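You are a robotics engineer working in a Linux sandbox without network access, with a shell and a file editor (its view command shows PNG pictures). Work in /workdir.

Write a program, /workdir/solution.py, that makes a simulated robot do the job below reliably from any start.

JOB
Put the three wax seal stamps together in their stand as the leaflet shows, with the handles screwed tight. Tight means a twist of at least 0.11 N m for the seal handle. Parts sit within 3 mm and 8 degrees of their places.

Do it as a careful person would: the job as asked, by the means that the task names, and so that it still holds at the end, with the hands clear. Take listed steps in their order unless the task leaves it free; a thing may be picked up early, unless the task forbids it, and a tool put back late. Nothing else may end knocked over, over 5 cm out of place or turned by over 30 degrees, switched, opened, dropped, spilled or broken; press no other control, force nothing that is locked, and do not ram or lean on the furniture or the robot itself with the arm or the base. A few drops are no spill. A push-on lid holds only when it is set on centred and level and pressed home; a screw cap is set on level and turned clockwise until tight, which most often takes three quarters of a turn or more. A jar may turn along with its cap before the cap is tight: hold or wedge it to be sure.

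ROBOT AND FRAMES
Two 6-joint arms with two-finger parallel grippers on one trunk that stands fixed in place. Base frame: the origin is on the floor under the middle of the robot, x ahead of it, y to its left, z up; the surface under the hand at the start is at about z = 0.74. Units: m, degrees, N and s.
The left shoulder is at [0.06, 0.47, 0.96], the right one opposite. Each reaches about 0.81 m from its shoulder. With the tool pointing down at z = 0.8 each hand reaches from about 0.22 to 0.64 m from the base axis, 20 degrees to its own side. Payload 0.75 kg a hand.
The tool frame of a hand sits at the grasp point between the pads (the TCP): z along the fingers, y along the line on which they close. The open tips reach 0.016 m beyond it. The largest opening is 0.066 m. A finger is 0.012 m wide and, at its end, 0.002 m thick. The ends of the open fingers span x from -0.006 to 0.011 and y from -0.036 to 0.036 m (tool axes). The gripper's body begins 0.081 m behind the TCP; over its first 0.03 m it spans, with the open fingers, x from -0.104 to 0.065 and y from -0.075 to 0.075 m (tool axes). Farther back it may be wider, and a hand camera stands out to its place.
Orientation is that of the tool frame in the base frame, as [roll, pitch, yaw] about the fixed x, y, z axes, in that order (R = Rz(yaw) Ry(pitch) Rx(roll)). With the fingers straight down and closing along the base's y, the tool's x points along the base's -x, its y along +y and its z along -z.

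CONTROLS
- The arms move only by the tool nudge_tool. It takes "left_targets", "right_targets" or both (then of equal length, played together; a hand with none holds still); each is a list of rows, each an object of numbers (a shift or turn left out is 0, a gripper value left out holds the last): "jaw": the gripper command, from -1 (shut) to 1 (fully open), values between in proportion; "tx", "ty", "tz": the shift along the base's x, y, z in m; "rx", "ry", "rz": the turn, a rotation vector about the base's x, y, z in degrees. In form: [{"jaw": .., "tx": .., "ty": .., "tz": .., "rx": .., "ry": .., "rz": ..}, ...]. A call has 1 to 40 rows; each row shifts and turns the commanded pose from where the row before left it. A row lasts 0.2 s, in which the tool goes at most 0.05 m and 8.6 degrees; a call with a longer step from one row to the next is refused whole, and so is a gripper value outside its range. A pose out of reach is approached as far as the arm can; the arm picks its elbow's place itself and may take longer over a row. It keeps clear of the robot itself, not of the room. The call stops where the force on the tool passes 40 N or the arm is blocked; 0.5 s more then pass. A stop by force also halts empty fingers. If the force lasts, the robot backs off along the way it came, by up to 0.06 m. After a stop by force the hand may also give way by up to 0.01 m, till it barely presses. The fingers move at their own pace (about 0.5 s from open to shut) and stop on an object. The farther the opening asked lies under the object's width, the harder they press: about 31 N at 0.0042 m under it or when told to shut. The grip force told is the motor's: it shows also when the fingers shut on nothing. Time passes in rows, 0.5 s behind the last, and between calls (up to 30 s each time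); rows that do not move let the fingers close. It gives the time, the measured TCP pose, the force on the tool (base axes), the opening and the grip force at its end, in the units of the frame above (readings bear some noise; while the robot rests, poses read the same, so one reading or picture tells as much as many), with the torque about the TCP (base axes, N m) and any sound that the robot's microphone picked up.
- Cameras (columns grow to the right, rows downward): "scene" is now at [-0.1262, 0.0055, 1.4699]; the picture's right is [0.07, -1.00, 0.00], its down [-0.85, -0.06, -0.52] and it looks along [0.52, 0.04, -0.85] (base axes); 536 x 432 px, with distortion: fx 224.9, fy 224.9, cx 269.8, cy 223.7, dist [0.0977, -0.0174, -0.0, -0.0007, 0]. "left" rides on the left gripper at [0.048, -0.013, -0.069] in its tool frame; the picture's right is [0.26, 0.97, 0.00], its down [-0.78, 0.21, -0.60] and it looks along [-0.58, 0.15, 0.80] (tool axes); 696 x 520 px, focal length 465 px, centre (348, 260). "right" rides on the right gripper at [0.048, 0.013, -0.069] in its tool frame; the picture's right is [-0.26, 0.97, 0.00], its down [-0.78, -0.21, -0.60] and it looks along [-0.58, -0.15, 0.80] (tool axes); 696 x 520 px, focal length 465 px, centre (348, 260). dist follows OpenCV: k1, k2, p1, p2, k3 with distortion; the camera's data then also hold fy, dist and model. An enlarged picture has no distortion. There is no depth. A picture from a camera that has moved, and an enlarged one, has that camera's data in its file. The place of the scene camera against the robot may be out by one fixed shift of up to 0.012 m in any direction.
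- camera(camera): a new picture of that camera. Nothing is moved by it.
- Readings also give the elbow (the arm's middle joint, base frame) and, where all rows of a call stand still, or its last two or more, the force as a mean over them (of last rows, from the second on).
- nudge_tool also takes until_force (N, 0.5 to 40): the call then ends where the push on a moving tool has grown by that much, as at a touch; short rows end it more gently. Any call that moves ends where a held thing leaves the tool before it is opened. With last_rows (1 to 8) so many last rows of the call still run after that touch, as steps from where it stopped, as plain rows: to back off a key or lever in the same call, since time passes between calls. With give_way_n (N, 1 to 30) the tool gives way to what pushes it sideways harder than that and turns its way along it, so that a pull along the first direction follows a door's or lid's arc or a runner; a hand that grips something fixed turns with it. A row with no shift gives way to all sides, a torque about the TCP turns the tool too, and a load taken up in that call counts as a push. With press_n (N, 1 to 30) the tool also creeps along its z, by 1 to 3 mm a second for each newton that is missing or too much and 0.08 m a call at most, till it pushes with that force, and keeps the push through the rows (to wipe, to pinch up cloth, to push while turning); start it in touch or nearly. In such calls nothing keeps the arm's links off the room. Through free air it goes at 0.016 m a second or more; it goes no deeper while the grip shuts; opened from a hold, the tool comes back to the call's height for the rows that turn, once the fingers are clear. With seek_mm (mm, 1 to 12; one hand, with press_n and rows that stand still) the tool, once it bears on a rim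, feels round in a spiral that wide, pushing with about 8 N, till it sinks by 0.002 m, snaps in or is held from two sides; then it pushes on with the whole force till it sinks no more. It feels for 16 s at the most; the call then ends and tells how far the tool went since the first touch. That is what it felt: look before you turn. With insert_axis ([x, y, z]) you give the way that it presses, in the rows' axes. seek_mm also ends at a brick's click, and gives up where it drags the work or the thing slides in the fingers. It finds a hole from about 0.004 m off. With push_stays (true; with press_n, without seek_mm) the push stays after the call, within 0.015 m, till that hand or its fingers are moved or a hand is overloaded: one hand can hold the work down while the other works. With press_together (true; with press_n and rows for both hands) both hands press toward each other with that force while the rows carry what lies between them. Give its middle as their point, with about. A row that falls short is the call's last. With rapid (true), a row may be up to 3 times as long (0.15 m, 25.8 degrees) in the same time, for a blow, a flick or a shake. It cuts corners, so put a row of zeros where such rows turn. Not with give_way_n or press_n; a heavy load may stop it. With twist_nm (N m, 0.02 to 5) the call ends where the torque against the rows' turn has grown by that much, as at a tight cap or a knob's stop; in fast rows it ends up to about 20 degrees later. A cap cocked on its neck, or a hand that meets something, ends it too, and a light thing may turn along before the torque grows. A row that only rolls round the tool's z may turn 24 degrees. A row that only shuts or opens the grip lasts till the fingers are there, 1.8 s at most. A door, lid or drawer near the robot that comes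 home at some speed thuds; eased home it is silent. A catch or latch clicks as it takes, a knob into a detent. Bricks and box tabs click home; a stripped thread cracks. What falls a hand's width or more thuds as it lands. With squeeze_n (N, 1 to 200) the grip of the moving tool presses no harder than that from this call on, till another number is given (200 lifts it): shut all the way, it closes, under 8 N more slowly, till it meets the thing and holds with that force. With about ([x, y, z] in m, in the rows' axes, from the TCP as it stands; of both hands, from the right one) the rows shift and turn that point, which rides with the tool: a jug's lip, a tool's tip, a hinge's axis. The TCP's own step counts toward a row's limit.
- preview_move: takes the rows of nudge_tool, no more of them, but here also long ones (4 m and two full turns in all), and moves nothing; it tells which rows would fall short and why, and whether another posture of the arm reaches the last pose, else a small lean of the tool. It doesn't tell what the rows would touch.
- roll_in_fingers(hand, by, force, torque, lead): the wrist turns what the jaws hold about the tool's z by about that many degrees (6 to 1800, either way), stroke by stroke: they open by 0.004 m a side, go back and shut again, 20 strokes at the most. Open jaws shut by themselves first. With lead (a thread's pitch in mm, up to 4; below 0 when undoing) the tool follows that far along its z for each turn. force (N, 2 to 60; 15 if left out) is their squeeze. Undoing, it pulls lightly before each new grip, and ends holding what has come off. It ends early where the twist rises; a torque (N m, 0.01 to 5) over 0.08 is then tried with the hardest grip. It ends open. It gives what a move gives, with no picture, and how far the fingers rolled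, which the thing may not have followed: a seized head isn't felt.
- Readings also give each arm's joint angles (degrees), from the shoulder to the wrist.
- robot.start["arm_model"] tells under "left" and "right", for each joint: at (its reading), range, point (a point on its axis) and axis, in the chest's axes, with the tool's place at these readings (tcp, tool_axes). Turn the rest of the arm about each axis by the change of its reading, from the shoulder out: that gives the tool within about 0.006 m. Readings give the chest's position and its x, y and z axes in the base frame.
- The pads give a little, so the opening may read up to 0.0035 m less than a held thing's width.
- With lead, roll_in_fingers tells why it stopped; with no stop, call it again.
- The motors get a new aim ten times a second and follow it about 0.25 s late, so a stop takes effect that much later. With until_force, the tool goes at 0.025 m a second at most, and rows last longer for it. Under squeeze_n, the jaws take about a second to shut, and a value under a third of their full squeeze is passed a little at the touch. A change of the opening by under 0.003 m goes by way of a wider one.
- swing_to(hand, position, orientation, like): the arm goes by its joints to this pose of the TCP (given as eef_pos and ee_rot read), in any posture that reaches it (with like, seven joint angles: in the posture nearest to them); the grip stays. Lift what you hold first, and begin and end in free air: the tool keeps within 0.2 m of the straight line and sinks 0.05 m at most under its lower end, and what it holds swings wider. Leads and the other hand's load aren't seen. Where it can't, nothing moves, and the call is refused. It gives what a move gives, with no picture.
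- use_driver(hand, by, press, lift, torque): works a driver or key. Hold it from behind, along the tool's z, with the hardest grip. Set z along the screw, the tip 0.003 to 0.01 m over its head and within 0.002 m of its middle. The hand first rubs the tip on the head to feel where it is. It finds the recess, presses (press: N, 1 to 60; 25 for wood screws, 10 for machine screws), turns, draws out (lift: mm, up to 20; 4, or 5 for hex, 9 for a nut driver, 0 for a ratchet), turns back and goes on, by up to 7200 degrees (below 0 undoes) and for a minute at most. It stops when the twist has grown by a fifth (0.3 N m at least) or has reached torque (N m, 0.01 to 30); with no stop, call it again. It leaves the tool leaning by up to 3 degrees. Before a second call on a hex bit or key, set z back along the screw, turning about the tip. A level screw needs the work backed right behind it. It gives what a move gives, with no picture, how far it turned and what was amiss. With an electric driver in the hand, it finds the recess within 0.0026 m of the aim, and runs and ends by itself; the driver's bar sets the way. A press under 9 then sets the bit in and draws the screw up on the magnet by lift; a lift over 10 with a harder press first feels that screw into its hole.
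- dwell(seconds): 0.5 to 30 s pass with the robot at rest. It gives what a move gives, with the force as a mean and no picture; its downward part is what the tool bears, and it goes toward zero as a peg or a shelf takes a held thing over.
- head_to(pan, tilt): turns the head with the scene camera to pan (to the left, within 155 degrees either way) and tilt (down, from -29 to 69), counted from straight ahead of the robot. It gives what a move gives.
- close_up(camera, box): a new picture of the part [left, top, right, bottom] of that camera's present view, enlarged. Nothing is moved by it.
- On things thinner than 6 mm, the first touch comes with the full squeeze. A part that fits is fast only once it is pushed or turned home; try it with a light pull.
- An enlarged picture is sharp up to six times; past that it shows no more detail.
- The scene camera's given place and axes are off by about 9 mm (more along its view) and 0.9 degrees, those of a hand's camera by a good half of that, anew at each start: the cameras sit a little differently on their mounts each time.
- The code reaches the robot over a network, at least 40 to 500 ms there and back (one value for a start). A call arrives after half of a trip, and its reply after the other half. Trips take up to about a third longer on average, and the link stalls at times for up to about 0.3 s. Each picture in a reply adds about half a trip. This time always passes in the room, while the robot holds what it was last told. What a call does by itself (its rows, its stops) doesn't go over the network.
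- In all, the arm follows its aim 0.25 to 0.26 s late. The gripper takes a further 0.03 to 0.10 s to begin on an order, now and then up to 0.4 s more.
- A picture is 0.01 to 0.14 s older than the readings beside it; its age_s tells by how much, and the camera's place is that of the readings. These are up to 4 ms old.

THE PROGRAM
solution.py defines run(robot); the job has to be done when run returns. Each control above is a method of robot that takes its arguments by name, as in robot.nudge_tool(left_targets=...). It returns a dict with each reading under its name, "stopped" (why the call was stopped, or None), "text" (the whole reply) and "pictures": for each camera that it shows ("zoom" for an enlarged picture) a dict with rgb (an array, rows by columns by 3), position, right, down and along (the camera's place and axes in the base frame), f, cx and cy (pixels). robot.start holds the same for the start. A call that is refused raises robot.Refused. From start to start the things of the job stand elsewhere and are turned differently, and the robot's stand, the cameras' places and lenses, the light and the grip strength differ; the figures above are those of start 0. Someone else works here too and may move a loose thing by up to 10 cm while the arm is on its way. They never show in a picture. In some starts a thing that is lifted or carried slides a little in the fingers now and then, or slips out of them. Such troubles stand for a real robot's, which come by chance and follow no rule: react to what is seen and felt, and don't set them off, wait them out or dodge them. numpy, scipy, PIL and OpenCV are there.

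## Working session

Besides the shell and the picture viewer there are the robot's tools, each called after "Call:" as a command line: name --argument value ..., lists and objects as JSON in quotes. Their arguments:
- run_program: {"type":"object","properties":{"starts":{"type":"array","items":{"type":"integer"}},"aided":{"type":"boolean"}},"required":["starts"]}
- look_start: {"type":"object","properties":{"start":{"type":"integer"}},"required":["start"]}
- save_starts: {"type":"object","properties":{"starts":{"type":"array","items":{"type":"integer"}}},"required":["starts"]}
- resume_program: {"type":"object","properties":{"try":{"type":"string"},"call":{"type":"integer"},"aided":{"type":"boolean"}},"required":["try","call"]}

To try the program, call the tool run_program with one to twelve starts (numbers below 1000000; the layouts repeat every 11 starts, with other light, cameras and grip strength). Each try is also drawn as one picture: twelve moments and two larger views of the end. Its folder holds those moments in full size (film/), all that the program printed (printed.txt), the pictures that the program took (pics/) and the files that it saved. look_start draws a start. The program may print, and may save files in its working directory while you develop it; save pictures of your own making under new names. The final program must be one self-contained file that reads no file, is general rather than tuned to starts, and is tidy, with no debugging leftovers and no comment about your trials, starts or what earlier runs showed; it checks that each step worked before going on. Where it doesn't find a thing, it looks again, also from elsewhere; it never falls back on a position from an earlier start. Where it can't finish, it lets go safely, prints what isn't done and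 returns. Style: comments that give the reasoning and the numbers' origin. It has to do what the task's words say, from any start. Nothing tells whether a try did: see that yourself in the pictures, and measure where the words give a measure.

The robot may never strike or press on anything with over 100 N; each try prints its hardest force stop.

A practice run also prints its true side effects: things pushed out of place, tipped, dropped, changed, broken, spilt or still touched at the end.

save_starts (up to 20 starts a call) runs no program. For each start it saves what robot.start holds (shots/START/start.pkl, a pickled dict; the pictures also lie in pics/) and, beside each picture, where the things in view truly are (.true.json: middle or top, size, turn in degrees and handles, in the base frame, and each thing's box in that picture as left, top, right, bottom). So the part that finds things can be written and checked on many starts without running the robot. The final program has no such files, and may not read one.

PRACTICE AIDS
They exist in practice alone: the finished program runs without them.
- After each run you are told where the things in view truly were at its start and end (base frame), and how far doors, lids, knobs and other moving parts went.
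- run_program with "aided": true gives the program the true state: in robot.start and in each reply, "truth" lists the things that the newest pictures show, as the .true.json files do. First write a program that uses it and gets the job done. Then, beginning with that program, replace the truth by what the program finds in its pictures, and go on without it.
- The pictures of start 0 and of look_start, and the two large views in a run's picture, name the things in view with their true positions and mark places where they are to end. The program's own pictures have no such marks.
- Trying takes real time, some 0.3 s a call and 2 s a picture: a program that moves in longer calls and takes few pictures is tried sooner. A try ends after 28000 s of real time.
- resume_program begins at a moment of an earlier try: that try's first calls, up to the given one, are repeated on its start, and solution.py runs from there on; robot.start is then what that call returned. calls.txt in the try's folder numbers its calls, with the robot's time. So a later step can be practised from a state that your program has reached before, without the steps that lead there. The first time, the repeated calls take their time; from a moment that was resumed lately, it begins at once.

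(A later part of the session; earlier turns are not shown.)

```bash
cd /workdir && wc -l src/*.py exp/hook.py tools/mock.py && cat src/a_geom.py src/b_view.py
```

```text
   220 src/a_geom.py
   209 src/b_view.py
   143 src/c_things.py
    77 src/d_belief.py
   234 src/e_arm.py
   184 src/f_world.py
   172 src/g_find.py
   280 src/h_plan.py
   440 src/i_job.py
   117 exp/hook.py
   128 tools/mock.py
  2204 total
import itertools

import cv2
import numpy as np
from scipy.spatial.transform import Rotation

MM = 0.001
DEG = np.pi / 180
UP = np.array([0.0, 0.0, 1.0])


# ---------------------------------------------------------------- poses (4x4 matrices, or arrays of them)

def rot(vector):
    """Rotation matrix of a rotation vector (radians)."""
    return cv2.Rodrigues(np.asarray(vector, float))[0]


def rotvec(R):
    return Rotation.from_matrix(R[:3, :3]).as_rotvec()


def turn_about(axis, angle):
    """Rotation matrices about x, y or z (0, 1, 2), one for each angle given."""
    i, j = (axis + 1) % 3, (axis + 2) % 3
    R = np.zeros(np.shape(angle) + (3, 3))
    R[..., axis, axis] = 1
    R[..., i, i] = R[..., j, j] = np.cos(angle)
    R[..., j, i], R[..., i, j] = np.sin(angle), -np.sin(angle)
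    return R


def ry(angle):
    return turn_about(1, angle)


def rz(angle):
    return turn_about(2, angle)


def pose(R=np.eye(3), p=(0, 0, 0)):
    T = np.zeros(np.broadcast_shapes(np.shape(R)[:-2], np.shape(p)[:-1]) + (4, 4))
    T[..., :3, :3], T[..., :3, 3], T[..., 3, 3] = R, p, 1
    return T


def inv(T):
    return pose(T[:3, :3].T, -T[:3, :3].T @ T[:3, 3])


def apply(T, points):
    return np.asarray(points) @ T[:3, :3].T + T[:3, 3]


def shifted(T, d):
    return pose(T[..., :3, :3], T[..., :3, 3] + d)


def backed(T, distance):
    """T drawn back along its own z."""
    return shifted(T, -distance * T[..., :3, 2])


def nudged(T, d):
    """T shifted by d[:3] and turned about its own origin by d[3:], both in the outer frame."""
    return pose(rot(d[3:]) @ T[:3, :3], T[:3, 3] + d[:3])


def change(T, T0):
    """The d for which nudged(T0, d) is T."""
    return np.r_[T[:3, 3] - T0[:3, 3], rotvec(T[:3, :3] @ T0[:3, :3].T)]


def wrap(a, period=2 * np.pi):
    return (a + period / 2) % period - period / 2


def unit(v):
    return v / (np.linalg.norm(v, axis=-1, keepdims=True) + 1e-12)


def norm(v):
    return float(np.linalg.norm(v))


def heading(v):
    return float(np.arctan2(v[1], v[0]))


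def lean_of(T):
    """Angle between a pose's z axis and the vertical."""
    return float(np.arccos(np.clip(T[2, 2], -1, 1)))


# ---------------------------------------------------------------- shapes

def circle(radius, n=32):
    a = 2 * np.pi * np.arange(n) / n
    return radius * np.c_[np.cos(a), np.sin(a)]


def rectangle(length, width):
    return np.array([[1, -1], [1, 1], [-1, 1], [-1, -1]]) * [length / 2, width / 2]


def ring(polygon, z):
    return np.c_[polygon, np.full(len(polygon), z)]


class Shape:
    """A body made of convex blocks, with lines drawn on them; it tells which edges an eye sees."""

    def __init__(self):
        self.points = np.zeros((0, 3))
        self.planes = np.zeros((0, 4))      # outward normal and offset of each face
        self.edges = np.zeros((0, 4), int)  # two points, two faces
        self.crease = np.zeros(0, bool)     # seen also where it isn't on the outline
        self.owner = np.zeros(0, int)       # the block that an edge belongs to
        self.mouth = np.zeros(0, int)       # the pocket that it lies in, or -1
        self.blocks, self.mouths = [], []

    def _add(self, points, edges, crease, mouth=-1):
        edges = np.array(edges) + [len(self.points), len(self.points), 0, 0]
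        self.points = np.vstack([self.points, points])
        self.edges = np.vstack([self.edges, edges])
        self.crease = np.r_[self.crease, crease].astype(bool)
        self.owner = np.r_[self.owner, np.full(len(edges), len(self.blocks) - 1)]
        self.mouth = np.r_[self.mouth, np.full(len(edges), mouth)]

    def block(self, rings, creases=True):
        """Adds the convex skin over rings of equally many points, given counter-clockwise from below up."""
        rings = np.array(rings)
        m, n = rings.shape[:2]
        after = np.roll(rings, -1, axis=1)
        normals = unit(np.cross(after[1:] - rings[:-1], rings[1:] - after[:-1])).reshape(-1, 3)
        ends = [sign * unit(np.cross(rings[k], after[k]).sum(0)) for k, sign in ((0, -1), (-1, 1))]
        normals = np.vstack([normals, ends])
        offsets = np.sum(normals * np.vstack([rings[:-1].reshape(-1, 3), rings[0, 0], rings[-1, 0]]), 1)
        first, bottom, top = len(self.planes), (m - 1) * n, (m - 1) * n + 1
        edges = []
        for k, i in itertools.product(range(m), range(n)):
            edges.append((k * n + i, k * n + (i + 1) % n,
                          (k - 1) * n + i if k else bottom, k * n + i if k < m - 1 else top))
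            if k < m - 1:
                edges.append((k * n + i, (k + 1) * n + i, k * n + (i - 1) % n, k * n + i))
        edges = np.array(edges)
        sharp = np.sum(normals[edges[:, 2]] * normals[edges[:, 3]], 1) < np.cos(40 * DEG)
        self.planes = np.vstack([self.planes, np.c_[normals, offsets]])
        self.blocks.append((slice(first, len(self.planes)), slice(len(self.points), len(self.points) + m * n)))
        self._add(rings.reshape(-1, 3), edges + [0, 0, first, first], sharp & creases)
        return self

    def turned(self, profile, creases=True):
        """Adds a round block from (radius, height) pairs in mm."""
        return self.block([ring(circle(r * MM), z * MM) for r, z in profile], creases)

    def _face(self, normal):
        faces = self.blocks[-1][0]
        return faces.start + int(np.argmax(self.planes[faces, :3] @ normal))

    def mark(self, loop, normal):
        """Draws a closed line on the last block's face with that normal."""
        n, face = len(loop), self._face(normal)
        self._add(loop, [(i, (i + 1) % n, face, face) for i in range(n)], np.ones(n))
        return self

    def sink(self, mouth, throat, floor):
        """Sinks a pocket into the last block's top. Its lead-in is shaded almost like the top, so the
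        mouth counts as an edge only where it hides what lies behind."""
        n, top, first = len(mouth), self._face(UP), len(self.planes)
        for upper, lower in ((mouth, throat), (throat, floor)):
            normals = unit(np.cross(np.roll(upper, -1, 0) - upper, lower - upper))
            self.planes = np.vstack([self.planes, np.c_[normals, np.sum(normals * upper, 1)]])
        self.mouths.append((mouth, throat))
        i = np.arange(n)
        lead, wall, line = first + i, first + n + i, np.c_[i, (i + 1) % n]
        self._add(mouth, np.c_[line, np.full(n, top), lead], np.zeros(n))
        self._add(throat, np.c_[line, lead, lead], np.ones(n), len(self.mouths) - 1)
        self._add(floor, np.c_[line, wall, wall], np.ones(n), len(self.mouths) - 1)
        return self

    def hides(self, points, eye, owner=None):
        """Which of the points lie behind a block, other than their own, as seen from the eye."""
        hidden = np.zeros(len(points), bool)
        for k, (faces, _) in enumerate(self.blocks):
            normals, offsets = self.planes[faces, :3], self.planes[faces, 3]
            here = points @ normals.T - offsets + 0.05 * MM
            there = normals @ eye - offsets
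            cross = here / np.where(np.abs(here - there) < 1e-12, 1e-12, here - there)
            enter = np.where(here > 0, np.where(there > 0, 2.0, cross), 0.0).max(1)
            leave = np.where((here <= 0) & (there > 0), cross, 1.0).min(1)
            hidden |= (enter < leave) & (True if owner is None else owner != k)
        return hidden

    def seen_edges(self, eye, step):
        """Points about every `step` along the edges in sight: edge numbers and fractions along them."""
        front = self.planes[:, :3] @ eye > self.planes[:, 3]
        a, b = front[self.edges[:, 2]], front[self.edges[:, 3]]
        ids = np.flatnonzero((a != b) | (a & self.crease))
        start, end = self.points[self.edges[ids, 0]], self.points[self.edges[ids, 1]]
        length = np.linalg.norm(np.cross(end - start, unit(start - eye)), axis=1) + 1e-9
        total = np.cumsum(length)
        s = np.arange(step / 2, total[-1], step)
        k = np.searchsorted(total, s)
        ids, along = ids[k], 1 - (total[k] - s) / length[k]
        points = start[k] + along[:, None] * (end[k] - start[k])
        keep = ~self.hides(points, eye, self.owner[ids])
        for number, rims in enumerate(self.mouths):
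            i = np.flatnonzero(self.mouth[ids] == number)
            for rim in rims:
                t = (rim[0, 2] - points[i, 2]) / (eye[2] - points[i, 2])
                at = (points[i] + t[:, None] * (eye - points[i]))[:, None, :2] - rim[:, :2]
                side = (np.roll(rim, -1, 0) - rim)[:, :2]
                keep[i] &= (side[:, 0] * at[..., 1] - side[:, 1] * at[..., 0] > -1e-9).all(1)
        return ids[keep], along[keep]

    def on_edges(self, ids, along):
        """The points and directions that seen_edges names."""
        start, end = self.points[self.edges[ids, 0]], self.points[self.edges[ids, 1]]
        return start + along[:, None] * (end - start), unit(end - start)


# ---------------------------------------------------------------- fitting shapes to pictures

class View:
    """One picture with its colour gradients. Poses that it is given are in the camera's frame."""

    def __init__(self, picture):
        self.rgb = np.ascontiguousarray(picture["rgb"][..., :3])
        self.height, self.width = self.rgb.shape[:2]
        self.f = picture["f"]
        self.centre = np.array([picture["cx"], picture["cy"]]) - 0.5   # to array indices
        axes = np.array([picture["right"], picture["down"], picture["along"]]).T
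        self.told = pose(Rotation.from_matrix(axes).as_matrix(), picture["position"])
        # Logarithms make an edge on the dark stand count like one on the bright board. The two
        # colour channels are blind to shadows, so they weigh more.
        r, g, b = np.moveaxis(np.log(self.rgb.astype(np.float32) + 24), 2, 0)
        self.tone = np.dstack([cv2.GaussianBlur((r + 2 * g + b) / 4, (0, 0), 1.0),
                               cv2.GaussianBlur(1.5 * (r - g), (0, 0), 1.4),
                               cv2.GaussianBlur(1.2 * ((r + g) / 2 - b), (0, 0), 1.4)])
        self.gx = cv2.Scharr(self.tone, -1, 1, 0) / 32
        self.gy = cv2.Scharr(self.tone, -1, 0, 1) / 32
        # An edge has to stand out from the grain, which the median gradient measures.
        grain = np.median(np.sqrt((self.gx[::4, ::4] ** 2 + self.gy[::4, ::4] ** 2).sum(2)))
        self.faint = max(0.008, 2.0 * float(grain))
        self.free = np.ones((self.height, self.width), np.uint8)
        self.free[:2] = self.free[-2:] = self.free[:, :2] = self.free[:, -2:] = 0
        if "covered" in picture:
            self.free &= cv2.erode(picture["covered"].astype(np.uint8), np.ones((7, 7)))
        self._maps = {}

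    def tint(self, name):
        """From 0 to 1, how surely each pixel has that colour. Wood stays under 0.5 and 0.6 in the two
        colour channels, and a colour cast moves them by about 0.1."""
        red, yellow = self.tone[..., 1], self.tone[..., 2]
        excess = {"red": red - 0.55, "teal": -red - 0.25, "gold": np.minimum(yellow - 0.6, 0.9 - red)}[name]
        return np.clip(excess / 0.25, 0, 1)

    def roundness(self, radius):
        """High where edges of all directions lie within that radius, as at a small round thing."""
        xx, xy, yy = (self.gx ** 2).sum(2), (self.gx * self.gy).sum(2), (self.gy ** 2).sum(2)
        xx, xy, yy = (cv2.GaussianBlur(m / (xx + yy + (2 * self.faint) ** 2), (0, 0), 0.7 * radius) for m in (xx, xy, yy))
        return (xx + yy) / 2 - np.hypot((xx - yy) / 2, xy)

    def project(self, points):
        return self.centre + self.f * points[..., :2] / np.maximum(points[..., 2:], 1e-3)

    def ray(self, pixel):
        return unit(np.r_[(np.asarray(pixel) - self.centre) / self.f, 1])

    def silhouette(self, shape, T, grow=0):
        mask = np.zeros((self.height, self.width), np.uint8)
        for _, points in shape.blocks:
            points = apply(T, shape.points[points])
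            if points[:, 2].min() > 2 * MM:
                hull = cv2.convexHull(np.clip(self.project(points), -3e4, 3e4).astype(np.float32))
                cv2.fillConvexPoly(mask, np.round(hull * 4).astype(np.int32), 1, shift=2)
        if grow:
            kernel = cv2.getStructuringElement(cv2.MORPH_ELLIPSE, (2 * abs(grow) + 1,) * 2)
            mask = (cv2.dilate if grow > 0 else cv2.erode)(mask, kernel)
        return mask > 0

    def is_free(self, pixels):
        u, v = np.round(pixels).astype(int).T
        inside = (u >= 0) & (u < self.width) & (v >= 0) & (v < self.height)
        return inside & (self.free[v.clip(0, self.height - 1), u.clip(0, self.width - 1)] > 0)

    def outline(self, shape, T, others=(), spacing=3.0, clip=True):
        """The shape's edges in sight: points in space, pixels, and the edges' normals in the picture."""
        eye = inv(T)[:3, 3]
        ids, along = shape.seen_edges(eye, spacing * max(norm(eye), 0.08) / self.f)
        points, tangents = shape.on_edges(ids, along)
        points, tangents = apply(T, points), tangents @ T[:3, :3].T
        pixels = self.project(points)
        keep = np.flatnonzero((points[:, 2] > 0.015) & (self.is_free(pixels) if clip else True))
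        for other, where in others:
            back = inv(where)
            keep = keep[~other.hides(apply(back, points[keep]), back[:3, 3])]
        points, pixels = points[keep], pixels[keep]
        way = unit(self.project(points + 1e-4 * tangents[keep]) - pixels)
        self.sampled = ids[keep], along[keep]
        return points, pixels, np.c_[way[:, 1], -way[:, 0]]

    def find_edges(self, pixels, normals, reach):
        """Along each normal: the offsets tried, and the strength (0 to 1) of the edges found at them."""
        s = np.arange(-np.ceil(reach) - 1, np.ceil(reach) + 1.1, 0.5 if reach < 6 else 1.0)
        at = (pixels[:, None] + s[:, None] * normals[:, None]).astype(np.float32)
        gx, gy = (cv2.remap(g, at, None, cv2.INTER_LINEAR) for g in (self.gx, self.gy))
        nx, ny = normals[:, 0, None, None], normals[:, 1, None, None]
        across = np.linalg.norm(nx * gx + ny * gy, axis=2)
        clean = np.maximum(across - 1.5 * np.linalg.norm(ny * gx - nx * gy, axis=2), 0)[:, 1:-1]
        before, here, after = across[:, :-2], across[:, 1:-1], across[:, 2:]
        peak = (here > before) & (here >= after) & (cv2.remap(self.free, at, None, cv2.INTER_NEAREST)[:, 1:-1] > 0)
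        bend = np.minimum(before - 2 * here + after, -1e-9)
        offsets = s[1:-1] + (s[1] - s[0]) * np.clip(0.5 * (before - after) / bend, -0.5, 0.5)
        return offsets, np.where(peak, clean ** 2 / (clean ** 2 + self.faint ** 2) * (1 + clean / (clean + 0.05)) / 2, 0)

    def match(self, pixels, normals, reach):
        """For each point the offset of its likeliest edge, and a weight that fades with that offset."""
        offsets, strength = self.find_edges(pixels, normals, 2 * reach)
        worth = strength * np.exp(-0.5 * (offsets / reach) ** 2)
        best = np.arange(len(pixels)), worth.argmax(1)
        return offsets[best], worth[best]

    def jacobian(self, points, normals, origin):
        """Pixels that edge points move along their normals, by shift and by turn about the origin."""
        z = points[:, 2:]
        by_shift = self.f / z * np.c_[normals, -np.sum(normals * points[:, :2], 1, keepdims=True) / z]
        return np.c_[by_shift, np.cross(points - origin, by_shift)]

    def edge_maps(self, blur):
        """For twelve directions, how well each pixel passes for an edge with that normal."""
        if blur not in self._maps:
            xx, xy, yy = (self.gx ** 2).sum(2), (self.gx * self.gy).sum(2), (self.gy ** 2).sum(2)
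            kernel = cv2.getStructuringElement(cv2.MORPH_ELLIPSE, (2 * blur + 1,) * 2)
            maps = []
            for a in np.arange(12) * np.pi / 12:
                across = np.maximum(np.cos(a) ** 2 * xx + np.sin(2 * a) * xy + np.sin(a) ** 2 * yy, 0)
                clean = np.maximum(np.sqrt(across) - 1.5 * np.sqrt(np.maximum(xx + yy - across, 0)), 0)
                clean = (clean ** 2 / (clean ** 2 + (1.5 * self.faint) ** 2)).astype(np.float32)
                wide = (cv2.dilate(clean, kernel) + cv2.GaussianBlur(clean, (0, 0), 0.7)) / 2
                maps.append(np.where(self.free > 0, 255 * wide, UNSEEN).astype(np.uint8))
            self._maps[blur] = np.pad(maps, ((0, 0), (BORDER, BORDER), (BORDER, BORDER)), constant_values=UNSEEN)
        return self._maps[blur]

    def slide(self, shape, T, reach, others=(), blur=2, most=160):
        """Slides the shape's outline over the picture by up to `reach` pixels: best score, and its pose."""
        points, pixels, normals = self.outline(shape, T, others, clip=False)
        reach = int(min(reach, BORDER // 2))
        near = (np.abs(pixels - [self.width / 2, self.height / 2])
                < np.array([self.width, self.height]) / 2 + reach - 2).all(1)
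        if near.sum() < 8:
            return 0.0, T
        take = np.flatnonzero(near)
        take = take[np.linspace(0, len(take) - 1, min(most, len(take))).astype(int)]
        maps = self.edge_maps(blur)
        bins = np.round(np.arctan2(normals[take, 1], normals[take, 0]) * 12 / np.pi).astype(int) % 12
        total = np.zeros((2 * reach + 1,) * 2, np.float32)
        for k, (u, v) in zip(bins, np.round(pixels[take]).astype(int) + BORDER - reach):
            total += maps[k, v:v + 2 * reach + 1, u:u + 2 * reach + 1]
        _, score, _, best = cv2.minMaxLoc(total)
        middle = pixels[take].mean(0)
        swing = rot(np.cross(self.ray(middle), self.ray(middle + best - reach)))
        return score / 255 / len(take), pose(swing) @ T


UNSEEN = 40   # of 255, what a hidden stretch of outline scores: about as much as chance gives one in sight
BORDER = 240  # pixels round the edge maps, for outlines that slide out of the picture


def stitched(pictures):
    """One picture out of enlarged ones that a camera took from one place."""
    f = max(p["f"] for p in pictures)
    corners = np.array([(np.array([(0, 0), p["rgb"].shape[1::-1]]) - (p["cx"], p["cy"])) * f / p["f"] for p in pictures])
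    centre = -corners.min((0, 1))
    size = tuple(np.ceil(corners.max((0, 1)) + centre).astype(int).tolist())
    total = 0
    for picture, (u, v) in zip(pictures, corners[:, 0] + centre):
        scale = f / picture["f"]
        inward = [np.minimum(np.arange(n), np.arange(n)[::-1]) for n in picture["rgb"].shape[:2]]
        weight = np.minimum.outer(*inward).astype(np.float32)[..., None]   # fades the seams
        warp = np.array([[scale, 0, u + (scale - 1) / 2], [0, scale, v + (scale - 1) / 2]])
        total = total + cv2.warpAffine(np.dstack([picture["rgb"][..., :3] * weight, weight]), warp, size)
    rgb = (total[..., :3] / np.maximum(total[..., 3:], 1e-6)).round().astype(np.uint8)
    return dict(pictures[0], rgb=rgb, covered=total[..., 3] > 0, f=f, cx=centre[0], cy=centre[1])


class Fit:
    """A shape's pose as fitted to edges, with what the edges tell of it and how many were found."""

    def __init__(self, T, information, support, count):
        self.T, self.information, self.support, self.count = T, information, support, count
        self.surprise = 0.0   # squared distance from the expected pose, in standard deviations


def fit_pose(sights, T, prior, reaches=(6, 4, 3, 2, 1.5, 1.2, 1.2), others=(), expected=None):
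    """Pulls shapes that share one pose onto the edges of views from one place; `sights` pairs them.

    `prior` is the information (6x6) that holds the pose near `expected`; `reaches` are in pixels.
    """
    expected = T if expected is None else expected
    information, support, count = np.zeros((6, 6)), 0.0, 0
    for reach in reaches:
        rows = []
        for view, shape in sights:
            points, pixels, normals = view.outline(shape, T, others)
            if len(points) >= 8:
                offsets, weights = view.match(pixels, normals, reach)
                # Neighbouring points err alike, and bevels blur an edge by about 0.1 mm: a point
                # is worth much less than its own sharpness suggests.
                error = np.hypot(0.35, 0.1 * MM * view.f / points[:, 2]) * 4 * max(1, reach / 2)
                rows.append(np.c_[view.jacobian(points, normals, T[:3, 3]), offsets, weights, error])
        if not rows:
            return Fit(T, np.zeros((6, 6)), 0.0, 0)
        rows = np.vstack(rows)
        J, offsets, weights, error = rows[:, :6], rows[:, 6], rows[:, 7], rows[:, 8]
        step = np.zeros(6)
        for _ in range(3):
            w = weights / error ** 2 / (1 + ((offsets - J @ step) / (0.6 * reach)) ** 2)
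            information = J.T @ (w[:, None] * J)
            step = np.linalg.solve(information + prior, J.T @ (w * offsets) - prior @ change(T, expected))
        T = nudged(T, step)
        support, count = float(np.mean(weights)), len(weights)
    return Fit(T, information, support, count)


def spread(shift, turn):
    """Information of a pose known to within that shift and turn."""
    return np.diag(1 / np.r_[np.broadcast_to(shift, 3), np.broadcast_to(turn, 3)] ** 2)
```

```bash
cd /workdir && cat src/c_things.py src/d_belief.py
```

```text
# ---------------------------------------------------------------- the things of the job
# Sizes are in mm, measured in enlarged pictures. Each thing's frame stands in the middle of its
# underside, z up its axis. The stand's x points away from its label, that is, away from the robot.

TABLE = 0.74
BOARD_TOP, STAND_TOP, POCKET_FLOOR = 9 * MM, 22 * MM, 16 * MM
BOSS, STUD = 21 * MM, 42 * MM   # heights on a die: where the collar comes to rest, and the stud's tip
COLLAR_LENGTH = 13 * MM


def hexagon(across_flats):
    return circle(across_flats / np.sqrt(3), 6) @ rz(np.pi / 2)[:2, :2].T


def grown(polygon, by):
    side = unit(np.roll(polygon, -1, 0) - polygon)
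    after = np.c_[side[:, 1], -side[:, 0]]
    before = np.roll(after, 1, 0)
    return polygon + by * (after + before) / (1 + np.sum(after * before, 1))[:, None]


def slab(length, width, low, high, rounding=0, at=(0, 0)):
    """An obstacle: an upright prism with rounded corners, as its middle, half sizes and corner radius."""
    return np.array([*at, (low + high) / 2, length / 2, width / 2, (high - low) / 2, rounding]) * MM


def post(radius, low, high, at=(0, 0)):
    return slab(2 * radius, 2 * radius, low, high, radius, at)


class Kind:
    """How a thing looks, what room it takes, how it can come to rest, and where it is gripped.

    `rests` pairs each way of lying on a level surface with the turn after which it looks the same.
    Parts are gripped on a round stretch, `grip` up their axis, where they are `width` thick, by fingers
    that lean up to `slant` against that axis. Let go with a tilt of `sway`, a part rights itself.
    """

    def __init__(self, name, shape, solids, rests=((np.eye(3), 0),), tint=None, period=0, grip=0, width=0, slant=180, sway=0):
        self.name, self.shape, self.solids, self.tint = name, shape, np.array(solids), tint
        self.period, self.grip, self.width = period * DEG, grip * MM, width * MM
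        self.slant, self.sway = slant * DEG, sway * DEG
        self.middle = (shape.points.min(0) + shape.points.max(0)) / 2
        self.rests = [(self.resting(R), repeat) for R, repeat in rests]

    def resting(self, R):
        """Its pose when turned by R, with its middle over the origin and its lowest point at height 0."""
        return pose(R, np.r_[-(R @ self.middle)[:2], -(self.shape.points @ R[2]).min()])


def die_kind(name, outline, period, base):
    shape = (Shape().block([ring(outline * MM, z * MM) for z in (0.2, 11.8)])
             .turned([(8, 11.8), (8, 20.9)]).turned([(4, 20.9), (4, 40.3), (3.1, 42)]))
    # It may stand, lean on an edge, or lie on a face (90 degrees) or on the stud's tip (about 106).
    ways = [(22, side) for side in range(0, period, min(45, period // 2))] + [(98, side) for side in range(0, period, 90)]
    rests = [(np.eye(3), period * DEG)] + [(ry(tilt * DEG) @ rz(side * DEG), 360 * DEG) for tilt, side in ways]
    kind = Kind(f"{name} die", shape, [base, post(8, 12, 21), post(4, 21, 42)], rests, "gold", period,
                grip=32, width=8, slant=95, sway=20)
    kind.outline = outline * MM
    return kind


def handle_kind(colour, tint):
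    profile = [(8.75, 0), (8.75, 10.5), (7.3, 20), (13.75, 42), (13.75, 63), (13.2, 65), (8.4, 69.5), (4.6, 72)]
    shape = Shape().turned(profile[:3]).mark(ring(circle(4.3 * MM), 0), -UP).turned(profile[2:], creases=False)
    return Kind(f"{colour} handle", shape, [post(9, 0, 28), post(13.75, 28, 72)],
                [(np.eye(3), 0), (ry(86 * DEG), 360 * DEG)], tint, grip=50, width=27.5)


def collar_kind():
    hole = circle(4.5 * MM)
    shape = Shape().turned([(9, 0), (9, 13)]).mark(ring(hole, COLLAR_LENGTH), UP).mark(ring(hole, 0), -UP)
    return Kind("collar", shape, [post(9, 0, 13)], [(np.eye(3), 0), (ry(90 * DEG), 180 * DEG)],
                grip=10.3, width=18, sway=24)


# The leaflet's three stamps, from left to right: the pocket's place along the stand, the die and the handle.
STAMPS = [(60 * MM, die_kind("square", rectangle(24, 24), 90, slab(24, 24, 0, 12)), handle_kind("red", "red")),
          (0.0, die_kind("hexagonal", hexagon(25.6), 60, post(14.8, 0, 12)), handle_kind("teal", "teal")),
          (-60 * MM, die_kind("oblong", rectangle(19, 34), 180, slab(19, 34, 0, 12)), handle_kind("yellow", "gold"))]


def stand_kind():
    # The rounded top edges show 0.9 mm below the top. A pocket is 0.6 mm wider all round than its
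    # die, and has a lead-in of 1.6 mm.
    shape = Shape().block([ring(rectangle(64, 196) * MM, z * MM) for z in (0, 21.1)])
    for y, die, _ in STAMPS:
        wall = grown(die.outline, 0.6 * MM) + [0, y]
        shape.sink(ring(grown(wall, 1.6 * MM), 21.9 * MM), ring(wall, 20.3 * MM), ring(wall, POCKET_FLOOR))
    label = np.array([[-32.2, y, z] for y, z in ((40.1, 7.8), (-40.1, 7.8), (-40.1, 19), (40.1, 19))])
    shape.mark(label * MM, np.array([-1, 0, 0]))
    corner_blocks = [slab(82, 34, 0, 8, at=(0, y)) for y in (90, -90)]
    return Kind("stand", shape, [slab(64, 196, 0, 22)] + corner_blocks)


def board_kind():
    pegs = [(35, 225), (5, 165), (-55, 165), (60, -165), (-20, -225), (-55, -165)]
    shape = Shape().block([ring(rectangle(200, 530) * MM, z) for z in (0, BOARD_TOP)])
    return Kind("board", shape, [slab(200, 530, 0, 9)] + [post(3.5, 9, 17, peg) for peg in pegs])


def leaflet_kind():
    shape = Shape().block([ring(rectangle(1, 420) * MM, z * MM) for z in (0, 306)])
    frame = np.array([(-0.6, y, z) for y, z in ((202, 8), (-202, 8), (-202, 280), (202, 280))])
    shape.mark(frame * MM, np.array([-1, 0, 0]))
    return Kind("leaflet", shape, [slab(4, 420, 0, 306)], [(ry(29.5 * DEG), 0)])


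STAND, BOARD, LEAFLET, COLLAR = stand_kind(), board_kind(), leaflet_kind(), collar_kind()
BOARD_FROM_STAND = pose(p=(-25 * MM, 0, -BOARD_TOP))


# ---------------------------------------------------------------- the hand, in the tool frame

FINGERTIP = 16.8 * MM


def finger_shape(opening):
    """Both fingers, as far back as the hand's camera sees them."""
    shape = Shape()
    for side in (1, -1):
        rings = []
        for z, (x0, x1), (y0, y1) in ((-25 * MM, (-16.6, 16.4), (4.06, 20.4)), (FINGERTIP, (-1.7, 8.3), (0, 1.6))):
            corners = np.array([(x1, y0), (x1, y1), (x0, y1), (x0, y0)]) * MM + [0, opening / 2]
            rings.append(ring((corners * [1, side])[::side], z))
        shape.block(rings)
    real = (shape.points[shape.edges[:, :2], 2] > 0).any(1)   # the cut at the back is no edge
    shape.edges, shape.crease, shape.owner, shape.mouth = (
        a[real] for a in (shape.edges, shape.crease, shape.owner, shape.mouth))
    return shape


def finger_mask(opening):
    """Both fingers at full length and a little too large, to keep their edges out of other things' fits."""
    sections = np.array([(-60, -30, 30, 4, 34), (-25, -18, 18, 3.3, 21.5), (17.6, -2.5, 9.1, -0.5, 2.4)]) * MM
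    shape = Shape()
    for side in (1, -1):
        rings = [ring(((np.array([(x1, y0), (x1, y1), (x0, y1), (x0, y0)]) + [0, opening / 2]) * [1, side])[::side], z)
                 for z, x0, x1, y0, y1 in sections]
        shape.block(rings[:2]).block(rings[1:])
    return shape


# ---------------------------------------------------------------- what is known, and how well

def covariance(shift, turn, axes=np.eye(3), about=np.zeros(3)):
    """Of a pose that may be off by so much along and round those axes, which meet at `about` from its origin."""
    A = np.zeros((6, 6))
    A[:3, :3] = axes * np.broadcast_to(shift, 3)
    A[3:, 3:] = axes * np.broadcast_to(turn, 3)
    A[:3, 3:] = np.cross(about, A[3:, 3:].T).T
    return A @ A.T


class Belief:
    """A Kalman filter over named vectors and poses: the robot's own errors and the things' places.

    Every sighting ties a camera to a thing, so the arms get calibrated while they work.
    """

    def __init__(self):
        self.value, self.rows, self.P = {}, {}, np.zeros((0, 0))

    def put(self, key, value, doubt):
        """Sets an unknown and its covariance, forgetting what was known of it."""
        if key not in self.rows:
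            self.rows[key] = slice(len(self.P), len(self.P) + len(doubt))
            self.P = np.pad(self.P, (0, len(doubt)))
        self.value[key] = np.array(value, float)
        self.P[self.rows[key]] = self.P[:, self.rows[key]] = 0
        self.loosen(key, doubt)

    def loosen(self, key, doubt):
        self.P[self.rows[key], self.rows[key]] += doubt

    def fade(self, key, keep, doubt):
        """Lets a passing error decay towards zero and be replaced by a new one."""
        self.value[key] = keep * self.value[key]
        self.P[self.rows[key]] *= keep
        self.P[:, self.rows[key]] *= keep
        self.loosen(key, (1 - keep ** 2) * doubt)

    @staticmethod
    def _moved(value, d):
        return nudged(value, d) if value.ndim == 2 else value + d

    def expect(self, relation):
        """For a function from the values to a pose: that pose, its Jacobian and its covariance."""
        asked = _Asked(self.value)
        T = relation(asked)
        J = np.zeros((6, len(self.P)))
        for key in asked.keys:
            rows = self.rows[key]
            for row, d in enumerate(1e-5 * np.eye(rows.stop - rows.start), rows.start):
                J[:, row] = change(relation({**self.value, key: self._moved(self.value[key], d)}), T) / 1e-5
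        return T, J, J @ self.P @ J.T + covariance(0.03 * MM, 0.02 * DEG)

    def learn(self, relation, fit):
        """Takes in a fit that was made with the relation's expectation as its prior."""
        _, J, S = self.expect(relation)
        prior = np.linalg.inv(S)
        gain = self.P @ J.T @ prior
        for _ in range(2):   # twice, as the first errors are too large to be linear
            step = gain @ change(fit.T, relation(self.value))
            self.value = {key: self._moved(value, step[self.rows[key]]) for key, value in self.value.items()}
        self.P -= gain @ (S - np.linalg.inv(prior + fit.information)) @ gain.T
        self.P = (self.P + self.P.T) / 2


class _Asked:
    """Notes which values a relation depends on."""

    def __init__(self, values):
        self.values, self.keys = values, set()

    def __getitem__(self, key):
        self.keys.add(key)
        return self.values[key]
```

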